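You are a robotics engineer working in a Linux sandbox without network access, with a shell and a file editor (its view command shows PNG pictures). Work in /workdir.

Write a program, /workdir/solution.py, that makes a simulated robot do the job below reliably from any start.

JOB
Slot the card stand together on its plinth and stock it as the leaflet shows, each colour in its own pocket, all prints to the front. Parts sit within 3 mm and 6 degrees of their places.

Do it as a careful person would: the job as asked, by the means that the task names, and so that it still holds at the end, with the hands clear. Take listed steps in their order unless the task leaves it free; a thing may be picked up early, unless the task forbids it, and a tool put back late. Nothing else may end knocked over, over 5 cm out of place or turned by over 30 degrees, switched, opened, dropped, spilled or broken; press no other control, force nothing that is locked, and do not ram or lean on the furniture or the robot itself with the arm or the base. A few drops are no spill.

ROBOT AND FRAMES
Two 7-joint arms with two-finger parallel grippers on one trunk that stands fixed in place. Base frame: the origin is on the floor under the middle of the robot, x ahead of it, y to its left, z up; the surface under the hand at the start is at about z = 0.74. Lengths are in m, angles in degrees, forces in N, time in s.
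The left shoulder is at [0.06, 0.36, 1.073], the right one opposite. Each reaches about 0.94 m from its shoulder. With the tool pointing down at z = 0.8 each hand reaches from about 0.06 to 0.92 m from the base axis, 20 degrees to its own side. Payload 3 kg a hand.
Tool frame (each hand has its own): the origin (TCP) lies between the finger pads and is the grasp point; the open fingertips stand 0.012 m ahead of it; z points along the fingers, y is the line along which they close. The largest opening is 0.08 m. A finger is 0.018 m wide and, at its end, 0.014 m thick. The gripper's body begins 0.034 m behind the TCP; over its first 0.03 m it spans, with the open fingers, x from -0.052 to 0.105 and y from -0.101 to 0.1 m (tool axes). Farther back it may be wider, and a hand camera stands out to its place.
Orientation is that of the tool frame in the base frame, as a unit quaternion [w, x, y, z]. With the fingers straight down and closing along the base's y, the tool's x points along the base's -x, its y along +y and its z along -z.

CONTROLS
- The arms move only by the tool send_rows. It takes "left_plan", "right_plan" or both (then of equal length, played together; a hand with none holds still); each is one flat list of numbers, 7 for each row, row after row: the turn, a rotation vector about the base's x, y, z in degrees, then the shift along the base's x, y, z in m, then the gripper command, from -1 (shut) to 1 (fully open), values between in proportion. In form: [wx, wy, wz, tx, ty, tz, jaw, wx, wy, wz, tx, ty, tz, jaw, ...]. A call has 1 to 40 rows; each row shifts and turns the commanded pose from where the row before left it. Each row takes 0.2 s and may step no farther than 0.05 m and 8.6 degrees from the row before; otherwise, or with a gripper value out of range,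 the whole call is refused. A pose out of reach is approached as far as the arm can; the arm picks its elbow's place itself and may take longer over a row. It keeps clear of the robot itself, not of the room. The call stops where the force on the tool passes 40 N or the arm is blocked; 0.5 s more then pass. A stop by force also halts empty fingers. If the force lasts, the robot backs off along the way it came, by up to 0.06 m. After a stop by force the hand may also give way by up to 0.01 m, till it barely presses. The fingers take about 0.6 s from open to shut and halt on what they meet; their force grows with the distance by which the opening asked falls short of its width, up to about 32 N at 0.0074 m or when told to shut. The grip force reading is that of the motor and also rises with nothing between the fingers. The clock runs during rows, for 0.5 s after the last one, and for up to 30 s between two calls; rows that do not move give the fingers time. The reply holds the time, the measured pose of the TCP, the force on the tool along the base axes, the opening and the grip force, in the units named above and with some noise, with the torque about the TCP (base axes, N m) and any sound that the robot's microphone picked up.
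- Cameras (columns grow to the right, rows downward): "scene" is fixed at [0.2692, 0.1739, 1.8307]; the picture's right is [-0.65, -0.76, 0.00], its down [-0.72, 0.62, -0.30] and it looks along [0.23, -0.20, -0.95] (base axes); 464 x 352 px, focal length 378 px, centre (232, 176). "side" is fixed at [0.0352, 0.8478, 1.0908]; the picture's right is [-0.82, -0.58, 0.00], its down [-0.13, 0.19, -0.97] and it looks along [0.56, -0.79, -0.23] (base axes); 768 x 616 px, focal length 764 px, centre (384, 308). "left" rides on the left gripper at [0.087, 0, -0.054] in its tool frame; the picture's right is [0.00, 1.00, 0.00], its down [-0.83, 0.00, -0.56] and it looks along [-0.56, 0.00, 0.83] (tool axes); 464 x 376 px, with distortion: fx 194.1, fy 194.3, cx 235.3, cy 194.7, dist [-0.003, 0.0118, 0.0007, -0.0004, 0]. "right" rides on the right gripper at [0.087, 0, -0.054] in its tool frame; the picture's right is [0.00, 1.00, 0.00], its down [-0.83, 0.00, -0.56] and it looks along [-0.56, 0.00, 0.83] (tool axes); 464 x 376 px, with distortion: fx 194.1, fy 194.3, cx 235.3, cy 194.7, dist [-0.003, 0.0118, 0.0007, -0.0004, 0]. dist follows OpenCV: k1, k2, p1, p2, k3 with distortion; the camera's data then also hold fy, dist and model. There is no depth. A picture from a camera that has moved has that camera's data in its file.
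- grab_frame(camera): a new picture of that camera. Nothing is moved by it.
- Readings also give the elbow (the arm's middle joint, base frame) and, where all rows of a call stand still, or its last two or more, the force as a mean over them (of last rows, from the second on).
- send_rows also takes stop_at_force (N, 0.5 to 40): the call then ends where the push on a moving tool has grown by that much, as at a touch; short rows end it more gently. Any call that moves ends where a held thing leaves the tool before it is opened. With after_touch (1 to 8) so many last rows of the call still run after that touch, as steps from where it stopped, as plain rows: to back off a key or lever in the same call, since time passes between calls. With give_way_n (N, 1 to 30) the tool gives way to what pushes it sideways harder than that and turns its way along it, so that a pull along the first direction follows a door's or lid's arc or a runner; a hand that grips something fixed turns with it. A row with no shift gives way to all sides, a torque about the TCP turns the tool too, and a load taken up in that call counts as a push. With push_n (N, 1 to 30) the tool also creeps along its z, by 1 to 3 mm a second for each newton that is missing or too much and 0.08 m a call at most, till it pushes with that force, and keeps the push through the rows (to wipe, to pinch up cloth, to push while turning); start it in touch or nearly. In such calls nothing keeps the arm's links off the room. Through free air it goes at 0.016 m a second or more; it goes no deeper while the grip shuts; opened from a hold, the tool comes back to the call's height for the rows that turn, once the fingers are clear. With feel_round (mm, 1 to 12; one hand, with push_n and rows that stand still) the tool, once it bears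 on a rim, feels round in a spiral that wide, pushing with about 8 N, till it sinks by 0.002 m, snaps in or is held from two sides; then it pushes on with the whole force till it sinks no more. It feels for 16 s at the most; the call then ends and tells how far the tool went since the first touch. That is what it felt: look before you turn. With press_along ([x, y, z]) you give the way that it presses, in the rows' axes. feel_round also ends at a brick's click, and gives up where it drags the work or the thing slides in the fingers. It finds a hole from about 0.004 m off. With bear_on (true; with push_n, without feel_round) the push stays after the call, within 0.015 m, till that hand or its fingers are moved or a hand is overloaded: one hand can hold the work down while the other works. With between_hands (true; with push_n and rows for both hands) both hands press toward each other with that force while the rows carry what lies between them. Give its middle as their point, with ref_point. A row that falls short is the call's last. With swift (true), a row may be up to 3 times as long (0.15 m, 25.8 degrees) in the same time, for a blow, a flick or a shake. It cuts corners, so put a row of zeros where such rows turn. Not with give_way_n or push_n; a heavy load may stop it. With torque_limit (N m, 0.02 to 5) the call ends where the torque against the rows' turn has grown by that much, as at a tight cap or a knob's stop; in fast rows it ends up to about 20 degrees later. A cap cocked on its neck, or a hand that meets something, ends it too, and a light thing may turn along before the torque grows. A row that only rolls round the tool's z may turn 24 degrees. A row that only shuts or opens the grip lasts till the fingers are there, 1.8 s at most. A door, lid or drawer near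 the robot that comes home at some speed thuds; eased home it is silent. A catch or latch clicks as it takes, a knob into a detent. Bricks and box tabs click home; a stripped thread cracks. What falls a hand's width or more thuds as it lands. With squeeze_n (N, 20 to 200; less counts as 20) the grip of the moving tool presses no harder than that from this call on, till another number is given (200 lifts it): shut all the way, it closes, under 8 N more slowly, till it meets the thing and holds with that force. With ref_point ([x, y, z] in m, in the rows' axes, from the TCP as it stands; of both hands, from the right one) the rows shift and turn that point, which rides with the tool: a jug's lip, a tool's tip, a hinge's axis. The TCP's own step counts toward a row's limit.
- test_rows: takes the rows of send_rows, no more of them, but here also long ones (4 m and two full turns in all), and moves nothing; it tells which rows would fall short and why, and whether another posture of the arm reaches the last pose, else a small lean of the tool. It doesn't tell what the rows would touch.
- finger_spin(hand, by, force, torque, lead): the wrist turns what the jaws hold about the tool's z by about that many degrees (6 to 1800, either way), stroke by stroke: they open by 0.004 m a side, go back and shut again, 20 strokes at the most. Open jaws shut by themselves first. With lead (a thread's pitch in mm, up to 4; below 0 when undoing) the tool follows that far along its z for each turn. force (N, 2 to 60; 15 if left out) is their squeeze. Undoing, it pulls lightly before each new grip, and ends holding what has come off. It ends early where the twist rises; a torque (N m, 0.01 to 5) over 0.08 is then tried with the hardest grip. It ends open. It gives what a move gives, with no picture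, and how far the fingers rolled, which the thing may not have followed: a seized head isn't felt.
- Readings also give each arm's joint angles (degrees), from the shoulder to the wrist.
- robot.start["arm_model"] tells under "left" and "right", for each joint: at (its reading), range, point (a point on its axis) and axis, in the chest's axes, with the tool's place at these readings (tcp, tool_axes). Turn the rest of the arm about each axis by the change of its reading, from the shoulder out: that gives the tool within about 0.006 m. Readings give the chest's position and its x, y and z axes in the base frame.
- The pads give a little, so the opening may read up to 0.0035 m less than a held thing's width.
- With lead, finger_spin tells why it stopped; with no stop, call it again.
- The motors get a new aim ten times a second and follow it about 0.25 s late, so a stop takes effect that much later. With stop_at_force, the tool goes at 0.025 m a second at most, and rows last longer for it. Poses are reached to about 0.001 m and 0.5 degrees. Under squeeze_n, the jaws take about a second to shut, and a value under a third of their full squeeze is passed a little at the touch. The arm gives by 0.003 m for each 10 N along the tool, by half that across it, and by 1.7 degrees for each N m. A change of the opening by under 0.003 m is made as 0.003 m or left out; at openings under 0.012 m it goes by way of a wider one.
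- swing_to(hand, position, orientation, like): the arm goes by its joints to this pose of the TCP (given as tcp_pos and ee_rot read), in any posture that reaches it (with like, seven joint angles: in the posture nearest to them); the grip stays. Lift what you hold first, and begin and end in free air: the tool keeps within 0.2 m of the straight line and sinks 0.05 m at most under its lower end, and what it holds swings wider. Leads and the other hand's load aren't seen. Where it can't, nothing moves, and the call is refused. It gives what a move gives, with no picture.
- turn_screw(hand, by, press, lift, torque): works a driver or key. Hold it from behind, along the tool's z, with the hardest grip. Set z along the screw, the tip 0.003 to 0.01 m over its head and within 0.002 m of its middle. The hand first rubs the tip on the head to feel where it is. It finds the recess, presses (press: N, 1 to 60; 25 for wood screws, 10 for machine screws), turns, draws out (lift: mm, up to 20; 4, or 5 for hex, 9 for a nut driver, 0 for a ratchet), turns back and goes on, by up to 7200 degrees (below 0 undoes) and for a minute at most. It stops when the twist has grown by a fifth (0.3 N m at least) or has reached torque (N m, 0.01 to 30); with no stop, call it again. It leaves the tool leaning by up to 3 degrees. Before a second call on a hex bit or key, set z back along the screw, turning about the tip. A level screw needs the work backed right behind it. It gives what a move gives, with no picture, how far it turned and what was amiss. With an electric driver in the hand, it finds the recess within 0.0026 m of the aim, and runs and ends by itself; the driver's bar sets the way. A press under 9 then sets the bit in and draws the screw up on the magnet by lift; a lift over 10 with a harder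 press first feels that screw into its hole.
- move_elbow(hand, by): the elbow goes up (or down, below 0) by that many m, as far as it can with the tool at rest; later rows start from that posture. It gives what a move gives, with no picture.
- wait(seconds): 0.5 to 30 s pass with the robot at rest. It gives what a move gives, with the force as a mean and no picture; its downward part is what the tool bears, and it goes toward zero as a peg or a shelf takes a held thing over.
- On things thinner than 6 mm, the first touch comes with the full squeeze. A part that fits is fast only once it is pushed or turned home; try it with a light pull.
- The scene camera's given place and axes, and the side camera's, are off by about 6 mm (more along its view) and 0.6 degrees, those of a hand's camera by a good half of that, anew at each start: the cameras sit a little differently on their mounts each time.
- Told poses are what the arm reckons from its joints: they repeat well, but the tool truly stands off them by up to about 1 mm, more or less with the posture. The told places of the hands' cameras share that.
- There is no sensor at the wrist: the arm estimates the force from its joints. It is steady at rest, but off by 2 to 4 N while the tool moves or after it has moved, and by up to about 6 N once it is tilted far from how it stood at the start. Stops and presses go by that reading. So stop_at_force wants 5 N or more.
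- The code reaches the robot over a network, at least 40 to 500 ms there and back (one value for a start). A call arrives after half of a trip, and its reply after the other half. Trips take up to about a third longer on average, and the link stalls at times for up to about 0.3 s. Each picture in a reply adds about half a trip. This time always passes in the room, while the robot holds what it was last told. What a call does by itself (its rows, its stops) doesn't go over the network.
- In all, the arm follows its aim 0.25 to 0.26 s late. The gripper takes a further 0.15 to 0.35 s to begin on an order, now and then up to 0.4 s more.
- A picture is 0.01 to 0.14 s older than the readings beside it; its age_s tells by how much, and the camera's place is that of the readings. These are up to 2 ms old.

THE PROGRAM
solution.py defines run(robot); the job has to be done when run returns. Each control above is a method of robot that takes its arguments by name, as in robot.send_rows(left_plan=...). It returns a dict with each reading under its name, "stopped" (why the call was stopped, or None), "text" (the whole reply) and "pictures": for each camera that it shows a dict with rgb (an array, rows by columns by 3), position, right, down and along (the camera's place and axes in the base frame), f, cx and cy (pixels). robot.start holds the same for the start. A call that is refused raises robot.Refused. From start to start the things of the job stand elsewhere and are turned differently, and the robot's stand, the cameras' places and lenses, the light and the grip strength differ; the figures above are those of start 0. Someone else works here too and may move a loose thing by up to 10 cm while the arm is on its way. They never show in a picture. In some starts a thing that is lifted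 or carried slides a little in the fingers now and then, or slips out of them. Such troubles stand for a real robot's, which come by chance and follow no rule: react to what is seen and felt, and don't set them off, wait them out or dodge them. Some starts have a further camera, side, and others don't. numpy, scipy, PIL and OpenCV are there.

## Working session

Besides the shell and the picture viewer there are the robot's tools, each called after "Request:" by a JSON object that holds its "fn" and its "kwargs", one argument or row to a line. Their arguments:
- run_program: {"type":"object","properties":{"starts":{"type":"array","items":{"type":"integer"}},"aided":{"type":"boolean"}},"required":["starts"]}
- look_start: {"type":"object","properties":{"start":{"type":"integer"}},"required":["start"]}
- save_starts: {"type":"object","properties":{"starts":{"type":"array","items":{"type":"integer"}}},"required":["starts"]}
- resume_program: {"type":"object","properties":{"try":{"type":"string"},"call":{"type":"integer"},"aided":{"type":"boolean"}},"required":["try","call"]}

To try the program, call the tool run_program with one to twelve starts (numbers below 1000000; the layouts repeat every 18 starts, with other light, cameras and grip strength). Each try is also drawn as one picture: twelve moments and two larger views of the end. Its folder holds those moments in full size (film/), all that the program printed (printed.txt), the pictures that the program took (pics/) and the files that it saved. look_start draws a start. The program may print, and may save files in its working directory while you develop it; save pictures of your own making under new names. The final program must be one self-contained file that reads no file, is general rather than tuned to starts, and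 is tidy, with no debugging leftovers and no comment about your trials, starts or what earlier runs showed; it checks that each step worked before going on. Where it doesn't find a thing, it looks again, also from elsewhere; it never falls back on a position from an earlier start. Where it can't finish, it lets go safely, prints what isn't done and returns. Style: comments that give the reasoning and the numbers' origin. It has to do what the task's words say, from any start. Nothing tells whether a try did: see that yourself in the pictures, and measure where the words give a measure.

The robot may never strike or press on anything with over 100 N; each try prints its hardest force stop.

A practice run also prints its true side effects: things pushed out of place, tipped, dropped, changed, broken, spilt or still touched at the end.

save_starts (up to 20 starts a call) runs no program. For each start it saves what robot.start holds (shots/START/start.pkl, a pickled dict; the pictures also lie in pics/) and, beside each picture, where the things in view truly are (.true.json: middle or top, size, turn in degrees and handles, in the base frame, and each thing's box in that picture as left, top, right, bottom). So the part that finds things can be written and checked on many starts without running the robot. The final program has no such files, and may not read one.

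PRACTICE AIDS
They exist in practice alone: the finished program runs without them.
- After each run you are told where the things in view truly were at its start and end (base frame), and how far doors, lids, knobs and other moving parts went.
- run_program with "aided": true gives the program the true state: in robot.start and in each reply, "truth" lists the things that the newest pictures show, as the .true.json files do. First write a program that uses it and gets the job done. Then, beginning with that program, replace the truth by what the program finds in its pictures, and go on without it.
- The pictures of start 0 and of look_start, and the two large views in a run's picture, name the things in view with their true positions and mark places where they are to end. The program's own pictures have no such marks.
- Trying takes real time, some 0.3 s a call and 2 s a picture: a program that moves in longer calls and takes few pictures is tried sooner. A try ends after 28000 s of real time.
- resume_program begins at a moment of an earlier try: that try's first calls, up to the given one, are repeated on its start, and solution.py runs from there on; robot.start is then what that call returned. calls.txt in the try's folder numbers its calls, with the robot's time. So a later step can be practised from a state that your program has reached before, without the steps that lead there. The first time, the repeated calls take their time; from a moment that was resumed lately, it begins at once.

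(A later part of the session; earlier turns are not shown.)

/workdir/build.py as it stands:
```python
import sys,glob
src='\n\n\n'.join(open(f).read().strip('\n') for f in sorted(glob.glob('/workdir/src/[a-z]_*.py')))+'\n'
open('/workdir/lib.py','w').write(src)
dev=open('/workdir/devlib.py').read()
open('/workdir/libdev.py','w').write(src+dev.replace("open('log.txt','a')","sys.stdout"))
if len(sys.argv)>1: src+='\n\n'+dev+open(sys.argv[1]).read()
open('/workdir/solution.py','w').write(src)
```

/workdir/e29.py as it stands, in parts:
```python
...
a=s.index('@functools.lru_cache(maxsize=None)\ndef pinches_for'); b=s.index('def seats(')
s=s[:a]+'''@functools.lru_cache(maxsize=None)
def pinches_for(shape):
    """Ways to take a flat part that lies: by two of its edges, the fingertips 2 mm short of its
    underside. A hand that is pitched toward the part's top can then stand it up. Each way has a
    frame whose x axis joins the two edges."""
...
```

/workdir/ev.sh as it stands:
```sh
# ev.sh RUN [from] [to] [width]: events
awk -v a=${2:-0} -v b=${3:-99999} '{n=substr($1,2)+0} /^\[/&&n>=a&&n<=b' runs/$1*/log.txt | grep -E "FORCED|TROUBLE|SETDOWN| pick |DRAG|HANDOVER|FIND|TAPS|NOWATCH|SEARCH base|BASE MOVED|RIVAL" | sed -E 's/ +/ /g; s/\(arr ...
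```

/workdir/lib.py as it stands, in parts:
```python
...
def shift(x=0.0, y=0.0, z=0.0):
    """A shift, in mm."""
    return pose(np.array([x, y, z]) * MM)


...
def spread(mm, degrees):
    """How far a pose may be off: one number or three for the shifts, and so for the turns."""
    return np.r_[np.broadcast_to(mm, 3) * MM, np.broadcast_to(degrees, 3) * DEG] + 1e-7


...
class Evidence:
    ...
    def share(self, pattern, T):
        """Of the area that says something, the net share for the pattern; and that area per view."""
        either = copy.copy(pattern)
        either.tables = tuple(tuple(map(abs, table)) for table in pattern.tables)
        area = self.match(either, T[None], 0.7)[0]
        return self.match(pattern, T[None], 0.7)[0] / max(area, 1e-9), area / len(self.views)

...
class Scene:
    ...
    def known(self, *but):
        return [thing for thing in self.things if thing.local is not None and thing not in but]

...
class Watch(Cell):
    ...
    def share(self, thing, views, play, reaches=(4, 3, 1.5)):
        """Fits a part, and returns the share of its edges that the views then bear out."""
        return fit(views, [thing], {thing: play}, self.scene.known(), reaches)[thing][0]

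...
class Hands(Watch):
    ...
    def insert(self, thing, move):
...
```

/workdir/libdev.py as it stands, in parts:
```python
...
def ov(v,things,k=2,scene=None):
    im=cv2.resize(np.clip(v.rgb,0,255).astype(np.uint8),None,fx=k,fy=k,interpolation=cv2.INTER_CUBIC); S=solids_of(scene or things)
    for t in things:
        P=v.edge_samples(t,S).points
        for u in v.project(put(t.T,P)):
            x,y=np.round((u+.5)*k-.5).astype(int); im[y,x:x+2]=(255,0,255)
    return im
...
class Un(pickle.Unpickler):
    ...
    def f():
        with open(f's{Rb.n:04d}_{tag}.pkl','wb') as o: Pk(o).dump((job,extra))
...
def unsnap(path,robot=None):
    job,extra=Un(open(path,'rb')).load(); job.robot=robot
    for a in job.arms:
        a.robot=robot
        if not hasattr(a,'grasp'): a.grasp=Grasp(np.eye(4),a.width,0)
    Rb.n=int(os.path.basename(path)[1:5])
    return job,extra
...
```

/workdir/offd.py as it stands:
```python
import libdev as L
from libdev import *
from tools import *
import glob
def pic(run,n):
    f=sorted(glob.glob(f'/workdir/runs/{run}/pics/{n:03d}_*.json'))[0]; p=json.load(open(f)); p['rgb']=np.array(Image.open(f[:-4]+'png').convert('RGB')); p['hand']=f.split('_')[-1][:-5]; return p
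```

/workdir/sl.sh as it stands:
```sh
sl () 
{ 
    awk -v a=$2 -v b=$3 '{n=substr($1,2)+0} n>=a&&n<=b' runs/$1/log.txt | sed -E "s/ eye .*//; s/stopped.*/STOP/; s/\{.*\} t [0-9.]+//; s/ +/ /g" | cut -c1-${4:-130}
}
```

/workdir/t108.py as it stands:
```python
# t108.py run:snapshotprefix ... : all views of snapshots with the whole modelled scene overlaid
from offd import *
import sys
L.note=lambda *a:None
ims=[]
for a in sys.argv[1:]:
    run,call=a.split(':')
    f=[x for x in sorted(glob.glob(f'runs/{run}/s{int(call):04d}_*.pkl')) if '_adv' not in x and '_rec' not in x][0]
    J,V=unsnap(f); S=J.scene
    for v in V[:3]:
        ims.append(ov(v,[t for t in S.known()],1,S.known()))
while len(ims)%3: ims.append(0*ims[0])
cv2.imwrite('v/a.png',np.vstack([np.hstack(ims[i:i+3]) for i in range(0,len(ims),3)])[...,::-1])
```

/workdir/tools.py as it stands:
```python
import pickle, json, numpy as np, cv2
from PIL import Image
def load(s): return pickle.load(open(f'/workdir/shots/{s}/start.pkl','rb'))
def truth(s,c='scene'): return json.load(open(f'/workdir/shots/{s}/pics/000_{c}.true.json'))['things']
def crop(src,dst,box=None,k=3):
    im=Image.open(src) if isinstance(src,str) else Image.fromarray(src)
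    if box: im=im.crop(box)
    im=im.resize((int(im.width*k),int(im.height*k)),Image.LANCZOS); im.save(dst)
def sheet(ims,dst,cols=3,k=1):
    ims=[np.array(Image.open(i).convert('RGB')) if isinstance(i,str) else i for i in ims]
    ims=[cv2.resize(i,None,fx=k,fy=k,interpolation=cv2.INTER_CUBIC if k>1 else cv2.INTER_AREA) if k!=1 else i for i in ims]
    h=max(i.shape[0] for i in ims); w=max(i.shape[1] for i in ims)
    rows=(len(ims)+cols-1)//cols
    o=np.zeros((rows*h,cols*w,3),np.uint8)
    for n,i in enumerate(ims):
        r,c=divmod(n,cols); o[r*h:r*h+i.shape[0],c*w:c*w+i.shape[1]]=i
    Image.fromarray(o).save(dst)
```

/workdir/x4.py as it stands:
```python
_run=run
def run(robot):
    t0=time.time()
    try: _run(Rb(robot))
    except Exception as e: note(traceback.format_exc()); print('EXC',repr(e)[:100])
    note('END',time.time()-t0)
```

Request:
{"fn": "run_program", "kwargs": {
  "starts": [126,130,132,134,135,136,137,138]
}}

```text
start 126: the program ran to its end; ended at 1273 s after 658 calls; force stops 0; side effects: stand board3 on the floor; picture: runs/058_start126/film.png
truly, at the start (base frame, m): card stand plinth middle [0.516, -0.044, 0.748], turned -94.0 degrees; price sign middle [0.38, 0.315, 0.77], turned -72.0 degrees; low cross board middle [0.423, 0.329, 0.777], turned -72.0 degrees; cross board middle [0.466, 0.342, 0.792], turned -72.0 degrees; cross board middle [0.509, 0.356, 0.792], turned -72.0 degrees; tall cross board middle [0.552, 0.37, 0.797], turned -72.0 degrees; stepped cheek middle [0.595, 0.384, 0.802], turned -72.0 degrees; stepped cheek middle [0.637, 0.398, 0.802], turned -72.0 degrees; pocket shelf middle [0.3, -0.325, 0.773], turned -87.0 degrees; pocket shelf middle [0.404, -0.31, 0.778],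 turned -90.0 degrees; pocket shelf middle [0.463, -0.31, 0.778], turned -90.0 degrees; note card pack middle [0.578, -0.366, 0.798], turned -90.0 degrees; note card pack middle [0.632, -0.24, 0.798], turned 72.0 degrees; note card pack middle [0.522, -0.366, 0.798], turned -90.0 degrees; note card pack middle [0.7, -0.311, 0.79], turned -121.0 degrees; note card pack middle [0.578, -0.254, 0.798], turned -90.0 degrees
truly, at the end (base frame, m): card stand plinth middle [0.516, -0.044, 0.748], turned -94.0 degrees; price sign middle [0.38, 0.315, 0.77], turned -72.0 degrees; low cross board middle [0.474, -0.041, 0.787], turned -94.0 degrees; cross board middle [0.51, -0.044, 0.802], turned -94.0 degrees; cross board middle [0.546, -0.046, 0.832], turned -94.0 degrees; tall cross board middle [0.83, 0.959, 0.008], turned 144.0 degrees; stepped cheek middle [0.523, -0.114, 0.799], turned -4.0 degrees; stepped cheek middle [0.532, 0.025, 0.799], turned -4.0 degrees; pocket shelf middle [0.3, -0.325, 0.773], turned -87.0 degrees; pocket shelf middle [0.404, -0.31, 0.778], turned -90.0 degrees; pocket shelf middle [0.463, -0.31, 0.778], turned -90.0 degrees; note card pack middle [0.578, -0.366, 0.798], turned -90.0 degrees; note card pack middle [0.632, -0.24, 0.798], turned 72.0 degrees; note card pack middle [0.522, -0.366, 0.798], turned -90.0 degrees; note card pack middle [0.7, -0.311, 0.79], turned -121.0 degrees; note card pack middle [0.578, -0.254, 0.798], turned -90.0 degrees
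Stopped, since the board 4 is not to be found. Not done: price sign, board 4, shelf 1, shelf 2, shelf 3, pink pack, red pack, yellow pack, green pack, blue pack, purple pack.

start 130: the program ran to its end; ended at 465 s after 280 calls; force stops 0; side effects: none; picture: runs/058_start130/film.png
truly, at the start (base frame, m): card stand plinth middle [0.472, -0.012, 0.748], turned -88.0 degrees; price sign middle [0.31, 0.23, 0.77], turned -78.0 degrees; low cross board middle [0.354, 0.239, 0.777], turned -78.0 degrees; cross board middle [0.398, 0.248, 0.792], turned -78.0 degrees; cross board middle [0.442, 0.258, 0.792], turned -78.0 degrees; tall cross board middle [0.486, 0.267, 0.797], turned -78.0 degrees; stepped cheek middle [0.53, 0.276, 0.802], turned -78.0 degrees; stepped cheek middle [0.574, 0.285, 0.802], turned -78.0 degrees; pocket shelf middle [0.293, -0.37, 0.778], turned 79.0 degrees; pocket shelf middle [0.359, -0.321, 0.778], turned -90.0 degrees; pocket shelf middle [0.418, -0.322, 0.778], turned -90.0 degrees; note card pack middle [0.615, -0.512, 0.752], turned -136.0 degrees; note card pack middle [0.678, -0.275, 0.752], turned 70.0 degrees; note card pack middle [0.476, -0.378, 0.798], turned -90.0 degrees; note card pack middle [0.675, -0.382, 0.752], turned 69.0 degrees; note card pack middle [0.53, -0.204, 0.798], turned 104.0 degrees
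truly, at the end (base frame, m): card stand plinth middle [0.47, -0.013, 0.748], turned -88.0 degrees; price sign middle [0.309, 0.231, 0.77], turned -79.0 degrees; low cross board middle [0.427, -0.014, 0.787], turned -88.0 degrees; cross board middle [0.463, -0.013, 0.802], turned -88.0 degrees; cross board middle [0.499, -0.012, 0.832], turned -88.0 degrees; tall cross board middle [0.535, -0.011, 0.867], turned -88.0 degrees; stepped cheek middle [0.483, -0.082, 0.799], turned 2.0 degrees; stepped cheek middle [0.478, 0.058, 0.799], turned 2.0 degrees; pocket shelf middle [0.293, -0.37, 0.778], turned 79.0 degrees; pocket shelf middle [0.359, -0.321, 0.778], turned -90.0 degrees; pocket shelf middle [0.418, -0.322, 0.778], turned -90.0 degrees; note card pack middle [0.615, -0.512, 0.752], turned -136.0 degrees; note card pack middle [0.678, -0.275, 0.752], turned 70.0 degrees; note card pack middle [0.476, -0.378, 0.798], turned -90.0 degrees; note card pack middle [0.675, -0.382, 0.752], turned 69.0 degrees; note card pack middle [0.53, -0.204, 0.798], turned 104.0 degrees
Stopped, since the test is over. Not done: price sign, shelf 1, shelf 2, shelf 3, pink pack, red pack, yellow pack, green pack, blue pack, purple pack.

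start 132: the program ran to its end; ended at 2657 s after 1194 calls; force stops 0; side effects: none; picture: runs/058_start132/film.png
truly, at the start (base frame, m): card stand plinth middle [0.571, 0.018, 0.748], turned -87.0 degrees; price sign middle [0.414, 0.271, 0.77], turned -74.0 degrees; low cross board middle [0.457, 0.283, 0.777], turned -74.0 degrees; cross board middle [0.5, 0.296, 0.792], turned -74.0 degrees; cross board middle [0.544, 0.308, 0.792], turned -74.0 degrees; tall cross board middle [0.587, 0.321, 0.797], turned -74.0 degrees; stepped cheek middle [0.63, 0.333, 0.802], turned -74.0 degrees; stepped cheek middle [0.673, 0.346, 0.802], turned -74.0 degrees; pocket shelf middle [0.395, -0.26, 0.778], turned -90.0 degrees; pocket shelf middle [0.454, -0.26, 0.778], turned -90.0 degrees; pocket shelf middle [0.513, -0.26, 0.778], turned -90.0 degrees; note card pack middle [0.746, -0.39, 0.79], turned 136.0 degrees; note card pack middle [0.766, -0.283, 0.79], turned 149.0 degrees; note card pack middle [0.572, -0.316, 0.798], turned -90.0 degrees; note card pack middle [0.724, -0.161, 0.796], turned -163.0 degrees; note card pack middle [0.628, -0.204, 0.798], turned -90.0 degrees
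truly, at the end (base frame, m): card stand plinth middle [0.57, 0.019, 0.748], turned -87.0 degrees; price sign middle [0.409, 0.286, 0.77], turned -72.0 degrees; low cross board middle [0.527, 0.016, 0.787], turned -86.0 degrees; cross board middle [0.563, 0.019, 0.802], turned -87.0 degrees; cross board middle [0.576, 0.224, 0.775], turned -71.0 degrees; tall cross board middle [0.582, 0.343, 0.798], turned -72.0 degrees; stepped cheek middle [0.586, -0.05, 0.799], turned 3.0 degrees; stepped cheek middle [0.577, 0.09, 0.799], turned 4.0 degrees; pocket shelf middle [0.395, -0.26, 0.778], turned -90.0 degrees; pocket shelf middle [0.454, -0.26, 0.778], turned -90.0 degrees; pocket shelf middle [0.513, -0.26, 0.778], turned -90.0 degrees; note card pack middle [0.746, -0.39, 0.79], turned 136.0 degrees; note card pack middle [0.766, -0.283, 0.79], turned 149.0 degrees; note card pack middle [0.572, -0.316, 0.798], turned -90.0 degrees; note card pack middle [0.724, -0.161, 0.796], turned -163.0 degrees; note card pack middle [0.628, -0.204, 0.798], turned -90.0 degrees
Stopped, since the board 3 does not come to sit in its place. Not done: price sign, board 3, board 4, shelf 1, shelf 2, shelf 3, pink pack, red pack, yellow pack, green pack, blue pack, purple pack.

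start 134: the program ran to its end; ended at 643 s after 315 calls; force stops 0; side effects: none; picture: runs/058_start134/film.png
truly, at the start (base frame, m): card stand plinth middle [0.457, 0.035, 0.748], turned -95.0 degrees; price sign middle [0.324, 0.374, 0.77], turned -91.0 degrees; low cross board middle [0.369, 0.373, 0.777], turned -91.0 degrees; cross board middle [0.414, 0.372, 0.792], turned -91.0 degrees; cross board middle [0.459, 0.371, 0.792], turned -91.0 degrees; tall cross board middle [0.504, 0.369, 0.797], turned -91.0 degrees; stepped cheek middle [0.549, 0.368, 0.802], turned -91.0 degrees; stepped cheek middle [0.594, 0.367, 0.802], turned -91.0 degrees; pocket shelf middle [0.288, -0.308, 0.778], turned -89.0 degrees; pocket shelf middle [0.354, -0.26, 0.778], turned -90.0 degrees; pocket shelf middle [0.417, -0.24, 0.778], turned -79.0 degrees; note card pack middle [0.547, -0.447, 0.79], turned -71.0 degrees; note card pack middle [0.67, -0.212, 0.752], turned 98.0 degrees; note card pack middle [0.472, -0.316, 0.798], turned -90.0 degrees; note card pack middle [0.551, -0.111, 0.79], turned 180.0 degrees; note card pack middle [0.528, -0.204, 0.798], turned -90.0 degrees
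truly, at the end (base frame, m): card stand plinth middle [0.456, 0.034, 0.748], turned -95.0 degrees; price sign middle [0.324, 0.374, 0.77], turned -91.0 degrees; low cross board middle [0.413, 0.038, 0.787], turned -95.0 degrees; cross board middle [0.447, 0.004, 0.809], turned -95.0 degrees; cross board middle [0.485, 0.032, 0.832], turned -95.0 degrees; tall cross board middle [0.521, 0.029, 0.867], turned -95.0 degrees; stepped cheek middle [0.461, -0.036, 0.799], turned -5.0 degrees; stepped cheek middle [0.473, 0.103, 0.799], turned -5.0 degrees; pocket shelf middle [0.288, -0.308, 0.778], turned -89.0 degrees; pocket shelf middle [0.354, -0.26, 0.778], turned -90.0 degrees; pocket shelf middle [0.417, -0.24, 0.778], turned -79.0 degrees; note card pack middle [0.547, -0.447, 0.79], turned -71.0 degrees; note card pack middle [0.67, -0.212, 0.752], turned 98.0 degrees; note card pack middle [0.472, -0.316, 0.798], turned -90.0 degrees; note card pack middle [0.551, -0.111, 0.79], turned 180.0 degrees; note card pack middle [0.528, -0.204, 0.798], turned -90.0 degrees
Stopped, since the test is over. Not done: price sign, shelf 1, shelf 2, shelf 3, pink pack, red pack, yellow pack, green pack, blue pack, purple pack.

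start 135: the program ran to its end; ended at 596 s after 296 calls; force stops 0; side effects: none; picture: runs/058_start135/film.png
truly, at the start (base frame, m): card stand plinth middle [0.514, 0.102, 0.748], turned -87.0 degrees; price sign middle [0.358, 0.397, 0.77], turned -99.0 degrees; low cross board middle [0.403, 0.39, 0.777], turned -99.0 degrees; cross board middle [0.447, 0.383, 0.792], turned -99.0 degrees; cross board middle [0.492, 0.376, 0.792], turned -99.0 degrees; tall cross board middle [0.536, 0.369, 0.797], turned -99.0 degrees; stepped cheek middle [0.581, 0.362, 0.802], turned -99.0 degrees; stepped cheek middle [0.625, 0.356, 0.802], turned -99.0 degrees; pocket shelf middle [0.329, -0.284, 0.778], turned 105.0 degrees; pocket shelf middle [0.404, -0.26, 0.778], turned -90.0 degrees; pocket shelf middle [0.463, -0.26, 0.778], turned -90.0 degrees; note card pack middle [0.552, -0.443, 0.79], turned -148.0 degrees; note card pack middle [0.642, -0.18, 0.798], turned 139.0 degrees; note card pack middle [0.522, -0.316, 0.798], turned -90.0 degrees; note card pack middle [0.653, -0.297, 0.798], turned 14.0 degrees; note card pack middle [0.578, -0.204, 0.798], turned -90.0 degrees
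truly, at the end (base frame, m): card stand plinth middle [0.514, 0.104, 0.748], turned -88.0 degrees; price sign middle [0.357, 0.397, 0.77], turned -99.0 degrees; low cross board middle [0.471, 0.102, 0.787], turned -88.0 degrees; cross board middle [0.507, 0.103, 0.802], turned -88.0 degrees; cross board middle [0.543, 0.105, 0.832], turned -88.0 degrees; tall cross board middle [0.579, 0.106, 0.867], turned -88.0 degrees; stepped cheek middle [0.527, 0.034, 0.799], turned 2.0 degrees; stepped cheek middle [0.522, 0.174, 0.799], turned 2.0 degrees; pocket shelf middle [0.329, -0.284, 0.778], turned 105.0 degrees; pocket shelf middle [0.404, -0.26, 0.778], turned -90.0 degrees; pocket shelf middle [0.463, -0.26, 0.778], turned -90.0 degrees; note card pack middle [0.552, -0.443, 0.79], turned -148.0 degrees; note card pack middle [0.642, -0.18, 0.798], turned 139.0 degrees; note card pack middle [0.522, -0.316, 0.798], turned -90.0 degrees; note card pack middle [0.653, -0.297, 0.798], turned 14.0 degrees; note card pack middle [0.578, -0.204, 0.798], turned -90.0 degrees
Stopped, since the test is over. Not done: price sign, shelf 1, shelf 2, shelf 3, pink pack, red pack, yellow pack, green pack, blue pack, purple pack.

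start 136: the program ran to its end; ended at 566 s after 276 calls; force stops 0; side effects: none; picture: runs/058_start136/film.png
truly, at the start (base frame, m): card stand plinth middle [0.508, 0.081, 0.748], turned -93.0 degrees; price sign middle [0.382, 0.449, 0.77], turned -100.0 degrees; low cross board middle [0.427, 0.441, 0.777], turned -100.0 degrees; cross board middle [0.471, 0.434, 0.792], turned -100.0 degrees; cross board middle [0.515, 0.426, 0.792], turned -100.0 degrees; tall cross board middle [0.56, 0.419, 0.797], turned -100.0 degrees; stepped cheek middle [0.604, 0.411, 0.802], turned -100.0 degrees; stepped cheek middle [0.648, 0.404, 0.802], turned -100.0 degrees; pocket shelf middle [0.319, -0.251, 0.777], turned -106.0 degrees; pocket shelf middle [0.404, -0.21, 0.778], turned -90.0 degrees; pocket shelf middle [0.463, -0.21, 0.778], turned -90.0 degrees; note card pack middle [0.579, -0.221, 0.798], turned -107.0 degrees; note card pack middle [0.619, -0.06, 0.79], turned 4.0 degrees; note card pack middle [0.522, -0.266, 0.798], turned -90.0 degrees; note card pack middle [0.704, -0.221, 0.756], turned 142.0 degrees; note card pack middle [0.592, -0.132, 0.798], turned -153.0 degrees
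truly, at the end (base frame, m): card stand plinth middle [0.509, 0.081, 0.748], turned -93.0 degrees; price sign middle [0.382, 0.449, 0.77], turned -100.0 degrees; low cross board middle [0.466, 0.083, 0.787], turned -93.0 degrees; cross board middle [0.502, 0.081, 0.802], turned -93.0 degrees; cross board middle [0.538, 0.079, 0.832], turned -93.0 degrees; tall cross board middle [0.573, 0.077, 0.867], turned -93.0 degrees; stepped cheek middle [0.516, 0.01, 0.799], turned -3.0 degrees; stepped cheek middle [0.523, 0.15, 0.799], turned -3.0 degrees; pocket shelf middle [0.319, -0.251, 0.777], turned -106.0 degrees; pocket shelf middle [0.404, -0.21, 0.778], turned -90.0 degrees; pocket shelf middle [0.463, -0.21, 0.778], turned -90.0 degrees; note card pack middle [0.579, -0.221, 0.798], turned -107.0 degrees; note card pack middle [0.619, -0.06, 0.79], turned 4.0 degrees; note card pack middle [0.522, -0.266, 0.798], turned -90.0 degrees; note card pack middle [0.704, -0.221, 0.756], turned 142.0 degrees; note card pack middle [0.592, -0.132, 0.798], turned -153.0 degrees
Stopped, since the test is over. Not done: price sign, shelf 1, shelf 2, shelf 3, pink pack, red pack, yellow pack, green pack, blue pack, purple pack.

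start 137: the program ran to its end; ended at 1255 s after 458 calls; force stops 0; side effects: none; picture: runs/058_start137/film.png
truly, at the start (base frame, m): card stand plinth middle [0.508, 0.077, 0.748], turned -92.0 degrees; price sign middle [0.371, 0.397, 0.77], turned -105.0 degrees; low cross board middle [0.415, 0.385, 0.777], turned -105.0 degrees; cross board middle [0.458, 0.374, 0.792], turned -105.0 degrees; cross board middle [0.502, 0.362, 0.792], turned -105.0 degrees; tall cross board middle [0.545, 0.35, 0.797], turned -105.0 degrees; stepped cheek middle [0.589, 0.339, 0.802], turned -105.0 degrees; stepped cheek middle [0.632, 0.327, 0.802], turned -105.0 degrees; pocket shelf middle [0.345, -0.21, 0.778], turned -90.0 degrees; pocket shelf middle [0.404, -0.21, 0.778], turned -90.0 degrees; pocket shelf middle [0.463, -0.21, 0.778], turned -90.0 degrees; note card pack middle [0.555, -0.375, 0.765], turned -55.0 degrees; note card pack middle [0.641, -0.176, 0.798], turned 122.0 degrees; note card pack middle [0.457, -0.4, 0.752], turned 163.0 degrees; note card pack middle [0.77, -0.279, 0.79], turned -70.0 degrees; note card pack middle [0.578, -0.154, 0.798], turned -90.0 degrees
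truly, at the end (base frame, m): card stand plinth middle [0.508, 0.077, 0.748], turned -92.0 degrees; price sign middle [0.383, 0.336, 0.77], turned -91.0 degrees; low cross board middle [0.465, 0.078, 0.787], turned -92.0 degrees; cross board middle [0.413, 0.466, 0.749], turned -68.0 degrees; cross board middle [0.518, 0.319, 0.792], turned -91.0 degrees; tall cross board middle [0.563, 0.316, 0.797], turned -91.0 degrees; stepped cheek middle [0.517, 0.006, 0.799], turned -2.0 degrees; stepped cheek middle [0.521, 0.146, 0.799], turned -2.0 degrees; pocket shelf middle [0.345, -0.21, 0.778], turned -90.0 degrees; pocket shelf middle [0.404, -0.21, 0.778], turned -90.0 degrees; pocket shelf middle [0.463, -0.21, 0.778], turned -90.0 degrees; note card pack middle [0.555, -0.375, 0.765], turned -55.0 degrees; note card pack middle [0.641, -0.176, 0.798], turned 122.0 degrees; note card pack middle [0.457, -0.4, 0.752], turned 163.0 degrees; note card pack middle [0.77, -0.279, 0.79], turned -70.0 degrees; note card pack middle [0.578, -0.154, 0.798], turned -90.0 degrees
Stopped, since the fingers missed the board 2. Not done: price sign, board 2, board 3, board 4, shelf 1, shelf 2, shelf 3, pink pack, red pack, yellow pack, green pack, blue pack, purple pack.

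start 138: the program ran to its end; ended at 735 s after 417 calls; force stops 0; side effects: none; picture: runs/058_start138/film.png
truly, at the start (base frame, m): card stand plinth middle [0.57, -0.022, 0.748], turned -84.0 degrees; price sign middle [0.435, 0.31, 0.77], turned -100.0 degrees; low cross board middle [0.479, 0.302, 0.777], turned -100.0 degrees; cross board middle [0.523, 0.294, 0.792], turned -100.0 degrees; cross board middle [0.568, 0.286, 0.792], turned -100.0 degrees; tall cross board middle [0.612, 0.278, 0.797], turned -100.0 degrees; stepped cheek middle [0.656, 0.27, 0.802], turned -100.0 degrees; stepped cheek middle [0.7, 0.263, 0.802], turned -100.0 degrees; pocket shelf middle [0.395, -0.31, 0.778], turned -90.0 degrees; pocket shelf middle [0.454, -0.31, 0.778], turned -90.0 degrees; pocket shelf middle [0.513, -0.31, 0.778], turned -90.0 degrees; note card pack middle [0.669, -0.458, 0.79], turned -157.0 degrees; note card pack middle [0.739, -0.328, 0.79], turned -100.0 degrees; note card pack middle [0.558, -0.473, 0.79], turned -146.0 degrees; note card pack middle [0.648, -0.355, 0.798], turned -131.0 degrees; note card pack middle [0.615, -0.132, 0.764], turned 7.0 degrees
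truly, at the end (base frame, m): card stand plinth middle [0.57, -0.022, 0.748], turned -84.0 degrees; price sign middle [0.436, 0.309, 0.77], turned -100.0 degrees; low cross board middle [0.528, -0.032, 0.797], turned -84.0 degrees; cross board middle [0.563, -0.023, 0.802], turned -84.0 degrees; cross board middle [0.599, -0.019, 0.832], turned -84.0 degrees; tall cross board middle [0.635, -0.016, 0.867], turned -84.0 degrees; stepped cheek middle [0.588, -0.091, 0.799], turned 6.0 degrees; stepped cheek middle [0.574, 0.049, 0.799], turned 6.0 degrees; pocket shelf middle [0.395, -0.31, 0.778], turned -90.0 degrees; pocket shelf middle [0.454, -0.31, 0.778], turned -90.0 degrees; pocket shelf middle [0.513, -0.31, 0.778], turned -90.0 degrees; note card pack middle [0.669, -0.458, 0.79], turned -157.0 degrees; note card pack middle [0.739, -0.328, 0.79], turned -100.0 degrees; note card pack middle [0.558, -0.473, 0.79], turned -146.0 degrees; note card pack middle [0.648, -0.355, 0.798], turned -131.0 degrees; note card pack middle [0.423, 0.139, 0.79], turned 30.0 degrees
Stopped, since the test is over. Not done: price sign, shelf 1, shelf 2, shelf 3, pink pack, red pack, yellow pack, green pack, blue pack, purple pack.
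```

```bash
cd /workdir
for r in 134 138; do echo == $r; bash ev.sh 058_start$r 100 9999 110 | awk '/FORCED/{f=1} f' | head -14; grep REL runs/058_start$r/log.txt | cut -c1-100 | tail -4; done; echo == 126;  bash ev.sh 058_start126 100 9999 110 | awk '/FORCED/{f=1} f' | grep -v "False" | head -24; awk '/def find_tray/{f=1} /def find_loose/{f=0} f' src/e_find.py
```

```text
== 134
[133] FORCED drop board 1 0.47 [0.39 0.22 0.93]
[135] !! insert : the held thing left the tool
[146] FIND board 1 True [405 , 223, 771] [-0.01, 0.45, 0.89]
[146] FIND outline board 1 True [405, 226, 780] [-0.04, 0.36, 0.93]
[150] pick board 1 left cost 2.4 w 5 open 23 at [0. 0. 47.] lean [-0.38 0.16 -0.91]
[184] SEARCH base rack
[198] FIND board 2 False 
[198] FIND outline board 2 False 
[205] FIND board 2 True [415, 403, 793] [0. , -0.04, 1. ]
[205] FIND outline board 2 False 
[209] pick board 2 left cost 1.3 w 5 open 23 at [0. 0. 77.] lean [-0.03 0. -1. ]
[234] TAPS board 2 11.3
[251] pick board 3 left cost 1.1 w 5 open 15 at [0. 0. 77.] lean [0. -0. -1.]
[283] pick board 4 left cost 0.8 w 5 open 23 at [0. 0. 88.1] lean [0. 0. -1.]
[280]    REL board 3 [ 0.08 -0.27 -0.   -0.05  0.07  0.02] eye [113.84 169.99 270.63]
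[301]    REL board 4 [ 0.36  0.22 56.61  0.25 -0.22 -0.  ] eye [136.6  150.56 284.89]
[305]    REL board 4 [ 0.12 -1.25 32.39  0.22 -0.33  0.08] eye [136.46 150.68 284.9 ]
[311]    REL board 4 [ 0.06  0.13 -0.    0.06  0.18 -0.03] eye [136.17 150.64 285.3 ]
== 138
[151] FORCED drop board 1 0.31 [0.49 0.2 0.92]
[153] !! insert : the held thing left the tool
[166] FIND board 1 True [495, 209, 770] [0.06, -0.37, 0.93]
[166] FIND outline board 1 True [493, 209, 776] [-0. , -0.36, 0.93]
[170] pick board 1 left cost 4.2 w 5 open 15 at [60. 0. 59.] lean [-0.35 0.04 -0.94]
[194] TAPS board 1 10.2
[229] TAPS board 1 9.6
[264] TAPS board 1 7.8
[300] !! insert : the board 1 does not go in
[326] pick board 2 left cost 0.9 w 5 open 23 at [0. 0. 77.] lean [-0. 0. -1.]
[355] pick board 3 left cost 1.0 w 5 open 15 at [0. 0. 77.] lean [-0.01 0. -1. ]
[387] pick board 4 left cost 0.6 w 5 open 23 at [0. 0. 88.1] lean [-0. 0. -1.]
[384]    REL board 3 [ 0.2   0.15 -0.01  0.08  0.1   0.11] eye [137.12 -64.67 254.55]
[403]    REL board 4 [ 0.37  0.29 58.16  0.31 -0.25 -0.19] eye [135.38 -27.43 289.51]
[407]    REL board 4 [ 0.93 -1.04 33.15  0.38 -0.47 -0.22] eye [135.48 -27.59 289.31]
[413]    REL board 4 [ 0.25 -0.04 -0.    0.13 -0.08  0.02] eye [135.47 -27.11 289.69]
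== 126
[230] FORCED drop board 4 0.0 [0.55 0.37 1.01]
[232] !! insert : the held thing left the tool
[301] !! search : the board 4 is not to be found
[368] !! search : the board 4 is not to be found
[380] FIND board 4 True [498, 571, 786 ] [0.01, 0.39, 0.92]
[456] !! search : the board 4 is not to be found
[523] !! search : the board 4 is not to be found
[590] !! search : the board 4 is not to be found
[657] !! search : the board 4 is not to be found
    def find_tray(self, views):
        evidence, pattern = Evidence(views, self.known(self.tray)), pattern_of(self.tray, 22)
        # The floor is brown too, so the search keeps to where the shelves and packs lie.
        middle = np.median([thing.T[:2, 3] for thing in self.shelves + self.packs if thing.local is not None], 0)
        places = evidence.likely_places(["brown"], middle[:, None] + [-0.15, 0.15], TABLE + 0.008, 150)
        starts = every_way(places, resting(TRAY, np.eye(4)), range(-180, 0, 30))
        self.tray.local = evidence.climb(pattern, starts, spread((15, 15, 0), (0, 0, 6)), (6, 3, 1.5), 8)[0]
        fit(views, [self.tray], {self.tray: spread((10, 10, 0), (0, 0, 3))}, self.known(), (8, 5, 3, 2))

    def find_table(self, views):
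        """The outline round all wide areas that most views show white, or green for the mat."""
        lattice = np.insert(grid(self.REGION, 0.015), 2, TABLE, axis=2)
        bare, counts = [NAMES.index(name) for name in ("white", "pale", "mat")], 0
        for view, kinds in zip(views, Evidence(views, self.known()).kinds):
            masks = np.float32(np.stack([np.isin(kinds, bare), kinds != HIDDEN], 2))
            counts += cv2.remap(masks, np.float32(view.project(lattice)), None, cv2.INTER_NEAREST)
        # It takes three views at the least, and patches of 0.075 m each way.
        top = cv2.morphologyEx(np.uint8(counts[..., 0] >= 0.75 * (counts[..., 1] + 1)), cv2.MORPH_OPEN,
                               np.ones((5, 5)), borderValue=0)
        bases = [put(base.T, base.shape.corners) for base in (self.tray, self.rack, self.plinth)]
        self.table = cv2.convexHull(np.float32(np.concatenate([lattice[top > 0], *bases])[:, :2]))

    def on_table(self, points):
        """How far inside the table's outline the points lie."""
        return np.array([cv2.pointPolygonTest(self.table, (x, y), True) for x, y, _ in points.tolist()])

    def on_tray(self, points):
        """How far inside the tray's edge the points lie."""
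        return np.min(TRAY.high[:2] - abs(put(inv(self.tray.T), points)[..., :2]), -1)
```

```bash
cd /workdir && . ./sl.sh; sl 058_start134 209 250 120 | grep -E "REL|TAPS|FIT|RIVAL|STOP|SEAT|pick|measure" | head -30; echo; sl 058_start138 170 326 120 | grep -E "REL|TAPS|RIVAL|SEAT|pick|TROUBLE|FIND" | head -30; ls runs/058_start134/s02[0-5]* runs/058_start138/s0[23][0-9]*board1*| sed 's/.*\///' | tr '\n' ' '; python build.py x4.py; timeout 300 python smoke.py "[3]" 2>&1 | grep -E "File|Error|error" | tail -8 | cut -c1-150; grep -n "table" smoke.py
```

```text
[209] pick board 2 left cost 1.3 w 5 open 23 at [ 0. 0. 77.] dir [ 0. 0. -1.] lean [-0.03 0. -1. ]
[226] REL board 2 [-0.3 -0.09 76.15 -0.09 -0.3 0.23]
[230] REL board 2 [-1.54 -1.4 32.95 0.08 -0.56 0.21]
[232] send_ l 20 [449.3 33.1 845.6] F [0.0, 3.5, 2.4] gap 5.0 STOP
[234] REL board 2 [ 0.68 0.84 10.4 0.32 -0.54 -0.26]
[234] TAPS board 2 11.3
[236] send_ l 11 [449.7 32.9 844.5] F [-0.5, 2.0, 0.2] gap 5.0 STOP
[238] send_ l 11 [449.2 34.5 843.7] F [0.5, 1.0, 1.2] gap 5.0 STOP
[240] send_ l 11 [449.4 31.3 842.7] F [0.5, 0.8, 0.3] gap 5.0 STOP
[242] send_ l 11 [449.5 34.7 841.4] F [1.1, 1.4, 1.6] gap 5.0 STOP
[246] REL board 2 [-0. 0.07 0.01 -0.4 -0.68 -0.6 ]

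[170] pick board 1 left cost 4.2 w 5 open 15 at [60. 0. 59.] dir [ 0. 0. -1.] lean [-0.35 0.04 -0.94]
[186] REL board 1 [ 0.01 -0.37 45.62 -0.05 0.26 0.01]
[190] REL board 1 [-5.47 -1.8 33.45 -0.19 -0.12 0.1 ]
[194] REL board 1 [ 0.06 -0.29 9.94 -0.14 -0.14 0.06]
[194] TAPS board 1 10.2
[225] REL board 1 [-3.38 0.19 32.37 -0.15 1.2 0.01]
[229] REL board 1 [-1.01 -0.2 8.93 -0.28 0.35 0.05]
[229] TAPS board 1 9.6
[260] REL board 1 [-3.96 -0.09 32.42 -0.19 1.08 -0.01]
[264] REL board 1 [-0.2 0.19 7.47 -0.07 0.17 0.23]
[264] TAPS board 1 7.8
[295] REL board 1 [-3.25 -0.51 33.03 -0.21 0.64 0.07]
[299] REL board 1 [-0.43 -0.02 6.94 -0.04 1.83 0.22]
[300] TROUBLE in insert : the board 1 does not go in
[311] REL board 1 [ 0.45 -0.36 44.76 -0.15 -3.32 0.13]
[315] REL board 1 [-1.13 -1.49 32.45 -0.16 1.98 0.01]
[319] REL board 1 [-0.17 0.06 6.65 -0.22 0.09 0.16]
[323] REL board 1 [-0.12 -0.11 -0. -0.32 0.5 0.1 ]
[326] pick board 2 left cost 0.9 w 5 open 23 at [ 0. 0. 77.] dir [ 0. 0. -1.] lean [-0. 0. -1.]
s0205_about.pkl s0209_i_board2.pkl s0226_m_board2.pkl s0230_m_board2.pkl s0234_m_board2.pkl s0246_adv_board3.pkl s0246_m_board2.pkl s0251_i_board3.pkl s0225_m_board1.pkl s0229_m_board1.pkl s0260_m_board1.pkl s0264_m_board1.pkl s0295_m_board1.pkl s0299_m_board1.pkl s0301_adv_board1.pkl s0311_m_board1.pkl s0315_m_board1.pkl s0319_m_board1.pkl s0323_m_board1.pkl   File "/workdir/libdev.py", line 2517, in next_move
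  File "/workdir/libdev.py", line 2483, in unblock
  File "/workdir/libdev.py", line 2794, in g
  File "/workdir/libdev.py", line 2411, in aside
  File "/workdir/libdev.py", line 2334, in rest_poses
  File "/workdir/libdev.py", line 2302, in spots
  File "/workdir/libdev.py", line 980, in on_table
cv2.error: OpenCV(4.12.0) /io/opencv/modules/imgproc/src/geometry.cpp:105: error: (-215:Assertion failed) total >= 0 && (depth == CV_32S || depth == C
```

```bash
cd /workdir && grep -n "survey\|Scene" smoke.py | cut -c1-160; python t108.py 058_start134:230 058_start134:246 058_start138:190 058_start138:319 058_start138:323 && python - <<'E'
import cv2
im=cv2.imread('v/a.png'); print(im.shape)
E
```

```text
24:Cell.shoot=lambda s,arm:V0(arm); Scene.read_print=lambda s,p,V:setattr(p,'read',p.read or p.T[2,1]<.5); Scene.colour_fits=lambda *a:True; Scene.orient=lambda
(1504, 1392, 3)
```

View /workdir/v/a.png

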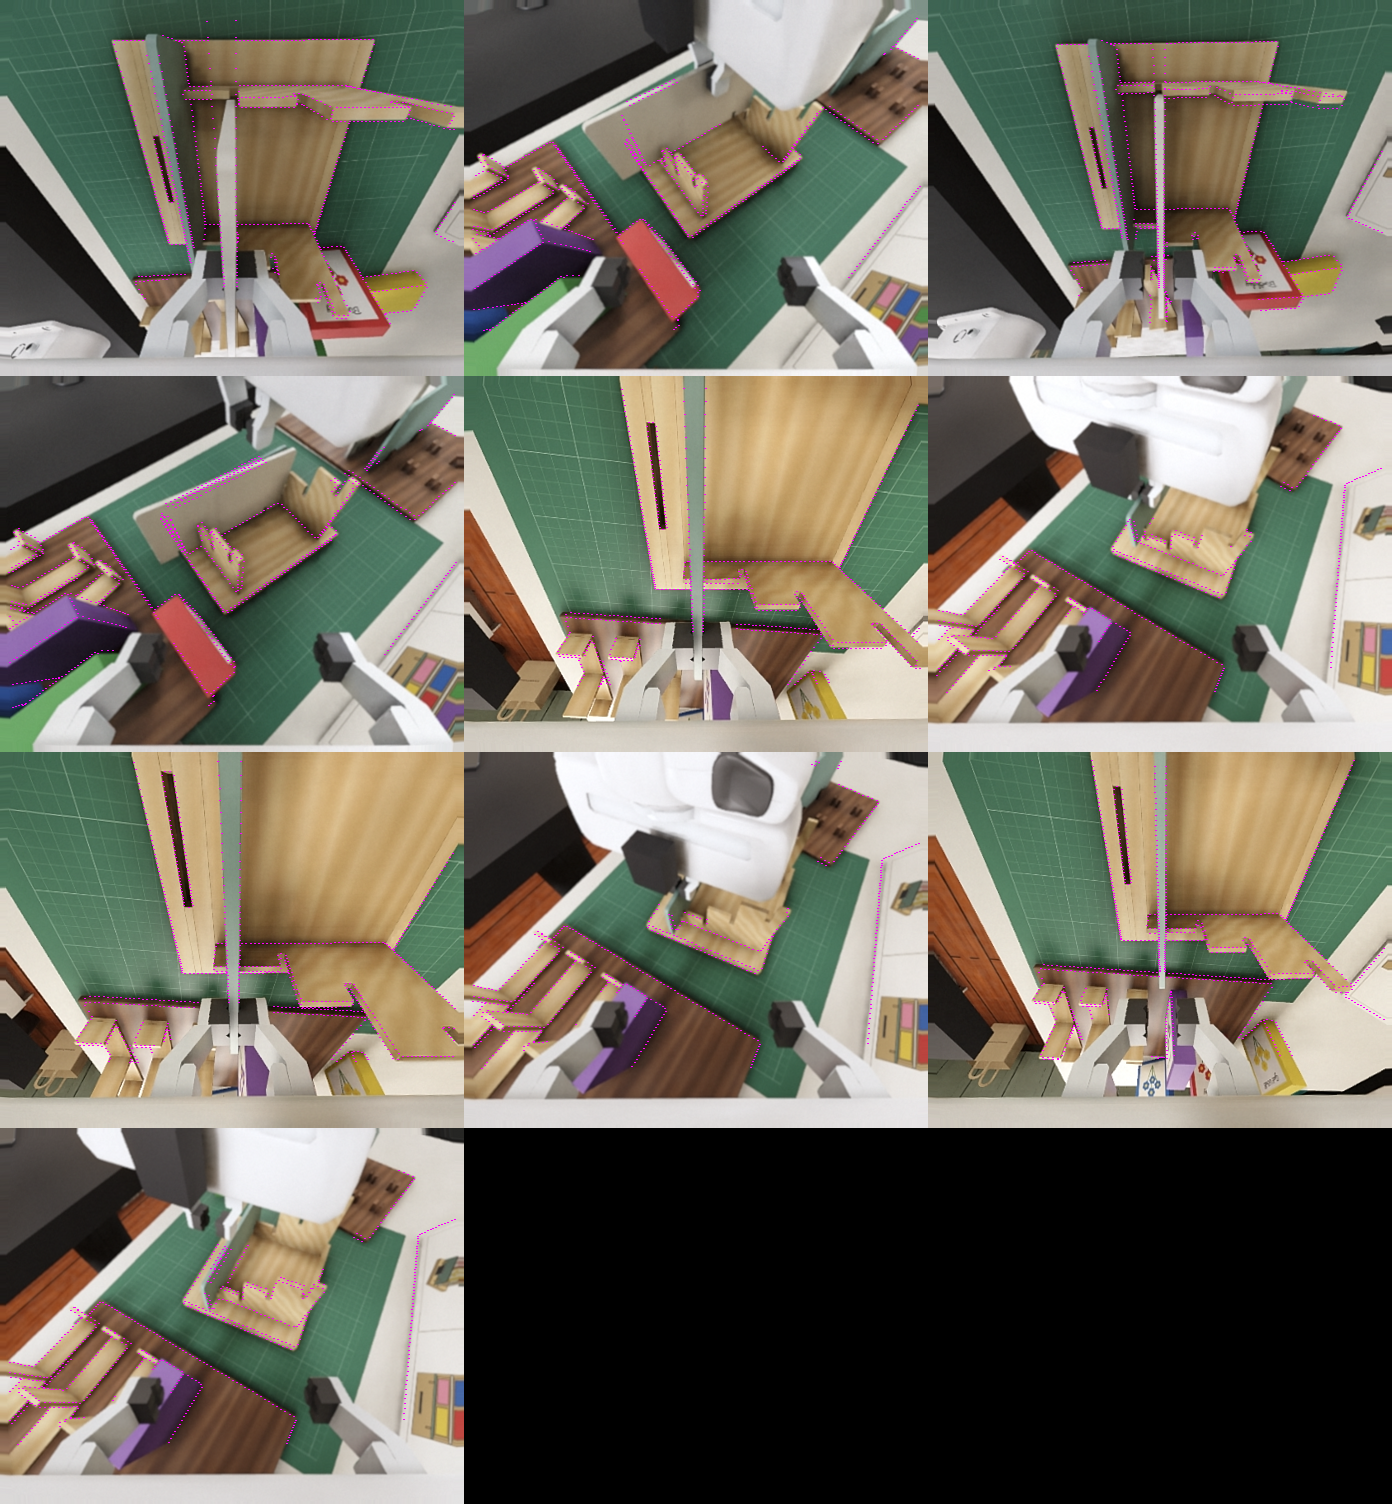

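```bash
cd /workdir && . ./sl.sh; sl 058_start134 178 209 140 | grep -vE "send_|swing|grab" | head -12; ls runs/058_start134/s0{18,19,20}* | sed 's/.*\///' | tr '\n' ' '; echo; echo == 132; bash ev.sh 058_start132 100 9999 90 | awk '/FORCED/{f=1} f' | head -14; echo == 137;  bash ev.sh 058_start137 100 9999 100 | awk '/FORCED/{f=1} f' | grep -v "False" | head -30; python - <<'E'
import cv2,glob,numpy as np,re
fs=sorted(glob.glob('runs/058_start134/pics/*.png'),key=lambda f:int(re.findall(r'/(\d+)_',f)[-1]))
print([f.split('/')[-1] for f in fs if 185<int(re.findall(r'/(\d+)_',f)[-1])<230])
E
```

```text
[184] fit 1 board 2:0.46/160 | board 2[ 1.17 0.21 -0.18 -0.34 -0.99 -0.65]
[184] SEARCH base rack
[191] fit 3 rack:0.70/482 price sign:0.98/53 board 2:0.53/142 board 3:0.97/155 board 4:0.94/187 | rack[-1.26 0.27 -0. 0. -0. 0.08]
[191] fit 3 rack:0.73/482 price sign:0.98/53 board 2:0.52/143 board 3:0.98/154 board 4:0.94/187 | rack[ 0.27 -1. -0. 0. 0. 0.2 ]
[191] fit 3 rack:0.73/482 price sign:0.98/53 board 2:0.52/143 board 3:0.98/154 board 4:0.94/187 | rack[ 0.27 -4.98 -0. 0. 0. 0.2 ]
[191] fit 3 rack:0.73/482 price sign:0.98/53 board 2:0.50/143 board 3:0.98/154 board 4:0.95/187 | rack[ 0.28 2.99 -0. 0. 0. 0.21]
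[191] SEARCH board 2
[198] fit 3 rack:0.79/494 price sign:0.76/66 board 3:0.95/214 board 4:0.99/271 | rack[-0.24 -0.23 0.51 0.06 -0.04 -0.03]
[198] fit 3 plinth:0.96/242 board 1:0.97/116 cheek 1:1.00/11 cheek 2:0.93/83 | plinth[-0.27 -0.22 0.28 0.01 -0.04 0.08]
[198] fit 3 board 2:0.18/282 | board 2[ 2.04 -1.66 1.28 -1.04 -1.04 0.19]
[198] fit 3 board 2:0.26/224 | board 2[ 0.94 -3.8 -0.08 -2.77 -0.45 0.78]
[198] fit 3 board 2:0.38/272 | board 2[ 0.94 1.62 3.25 1.24 -2.31 -0.13]
s0191_about.pkl s0198_about.pkl s0205_about.pkl s0209_i_board2.pkl 
== 132
[267] FORCED drop board 3 0.33 [0.56 0.21 0.97]
[269] !! insert : the held thing left the tool
[280] FIND board 3 True [580, 202, 772] [-0.04, 0.88, 0.47]
[280] FIND outline board 3 True [581, 201, 777] [-0.04, 0.85, 0.52]
[285] DRAG board 3 left [-13.32 37.72 0. ]
[304] DRAG board 3 left [-99.99 -1.19 0. ]
[334] FIND board 3 True [576, 221, 775] [-0.02, 0.89, 0.45]
[334] FIND outline board 3 True [576, 221, 775] [-0.02, 0.89, 0.45]
[338] DRAG board 3 left [-100 -0.94 0. ]
[367] FIND board 3 True [576, 222, 775] [-0.02, 0.89, 0.45]
[367] FIND outline board 3 True [577, 222, 774] [-0.03, 0.91, 0.4 ]
[371] DRAG board 3 left [-99.99 -1.06 0. ]
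[400] FIND board 3 True [576, 222, 775] [-0.02, 0.89, 0.45]
[400] FIND outline board 3 True [576, 222, 775] [-0.02, 0.89, 0.45]
== 137
[163] FORCED drop board 2 0.04 [0.46 0.36 0.95]
[165] !! insert : the held thing left the tool
[174] FIND board 2 True [458, 393, 773] [-0. , 0.87, 0.49]
[174] FIND outline board 2 True [458 , 393, 773] [-0. , 0.87, 0.49]
[180] DRAG board 2 left [41.09 154 0. ]
[215] FIND board 2 True [461, 405, 768] [-0. , 0.94, -0.33]
[215] FIND outline board 2 True [462 , 406, 771] [-0.01, 0.93, -0.37]
[219] DRAG board 2 left [27.92 96.02 0. ]
[245] FIND board 2 True [457, 415, 747 ] [-0. , -0.98, -0.18]
[251] DRAG board 2 left [-4.13 139 0. ]
[273] FIND board 2 True [459, 528, 756] [0.13, 0.99, -0.01]
[273] FIND outline board 2 True [460, 528, 756 ] [0.13, 0.99, -0. ]
[277] DRAG board 2 left [-25.02 31.21 0. ]
[297] pick board 2 left cost 8.3 w 27 open 53 at [-89.2 11.5 2.5] lean [-0.02 -0.05 -1. ]
[304] !! pick : the fingers missed the board 2
[318] FIND board 2 True [439, 527, 749] [0.06, 1. , -0.02]
[318] FIND outline board 2 True [439, 527, 749] [0.06, 1. , -0.01]
[322] DRAG board 2 left [-17.81 35.82 0. ]
[349] FIND board 2 True [428, 548, 749] [0.06, -1. , 0.03]
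[349] FIND outline board 2 True [429, 547, 748] [0.05, 1. , 0.02]
[353] pick board 2 left cost 10.3 w 27 open 49 at [-87.61 13.32 5.25] lean [0.18 0.09 -0.98]
[362] !! pick : the fingers missed the board 2
[369] pick board 2 left cost 9.5 w 27 open 53 at [-87.61 13.32 5.25] lean [0.16 0.11 -0.98]
[378] !! pick : the fingers missed the board 2
[392] FIND board 2 True [420, 513 , 749] [0.03, -1. , -0.05]
[392] FIND outline board 2 True [423 , 515, 749 ] [0.05, 1. , -0. ]
[396] pick board 2 left cost 10.7 w 27 open 53 at [-87.61 13.32 5.25] lean [0.15 0.11 -0.98]
[403] !! pick : the fingers missed the board 2
[417] FIND board 2 True [421, 498, 749] [0.03, 1. , 0.04]
[417] FIND outline board 2 True [419, 497 , 749] [0.04, 1. , 0.02]
['190_left.png', '195_right.png', '196_left.png', '197_right.png', '201_left.png', '202_right.png', '207_left.png', '208_right.png', '216_left.png', '219_left.png', '221_left.png', '224_left.png', '226_left.png', '228_left.png']ls: cannot access 'runs/058_start134/s018*': No such file or directory
```

```bash
cd /workdir && cat > t122.py <<'E'
from offd import *
L.note=lambda *a:None
J,V=unsnap('runs/058_start134/s0191_about.pkl'); S=J.scene
ims=[ov(v,[S.boards[1]],1,S.known()) for v in V[:2]]
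ims.insert(0,cv2.imread('runs/058_start134/pics/190_left.png')[...,::-1])
J,V=unsnap('runs/058_start134/s0209_i_board2.pkl'); S=J.scene; t=S.boards[1]
ims+=[ov(v,[t],1,S.known()) for v in V[:2]]
T=t.T
for dx in range(-35,36,7):
    t.local=T@shift(dx); print(dx,round(J.share(t,V,spread(2,2)),2),(t.T[:3,3]*1e3).round(),end='; ')
ims.append(cv2.resize(cv2.imread(sorted(glob.glob('runs/058_start137/film/*'))[-1]),(464,376))[...,::-1])
cv2.imwrite('v/a.png',np.vstack([np.hstack(ims[i:i+3]) for i in range(0,len(ims),3)])[...,::-1])
E
python t122.py
```

```text
-35 0.56 [415. 436. 748.]; -28 0.56 [416. 430. 748.]; -21 0.56 [415. 423. 748.]; -14 0.58 [415. 416. 748.]; -7 0.58 [415. 409. 748.]; 0 0.62 [414. 403. 748.]; 7 0.68 [415. 394. 748.]; 14 0.64 [414. 388. 748.]; 21 0.86 [414. 375. 748.]; 28 0.97 [413. 372. 748.]; 35 0.84 [414. 368. 748.]; 
```

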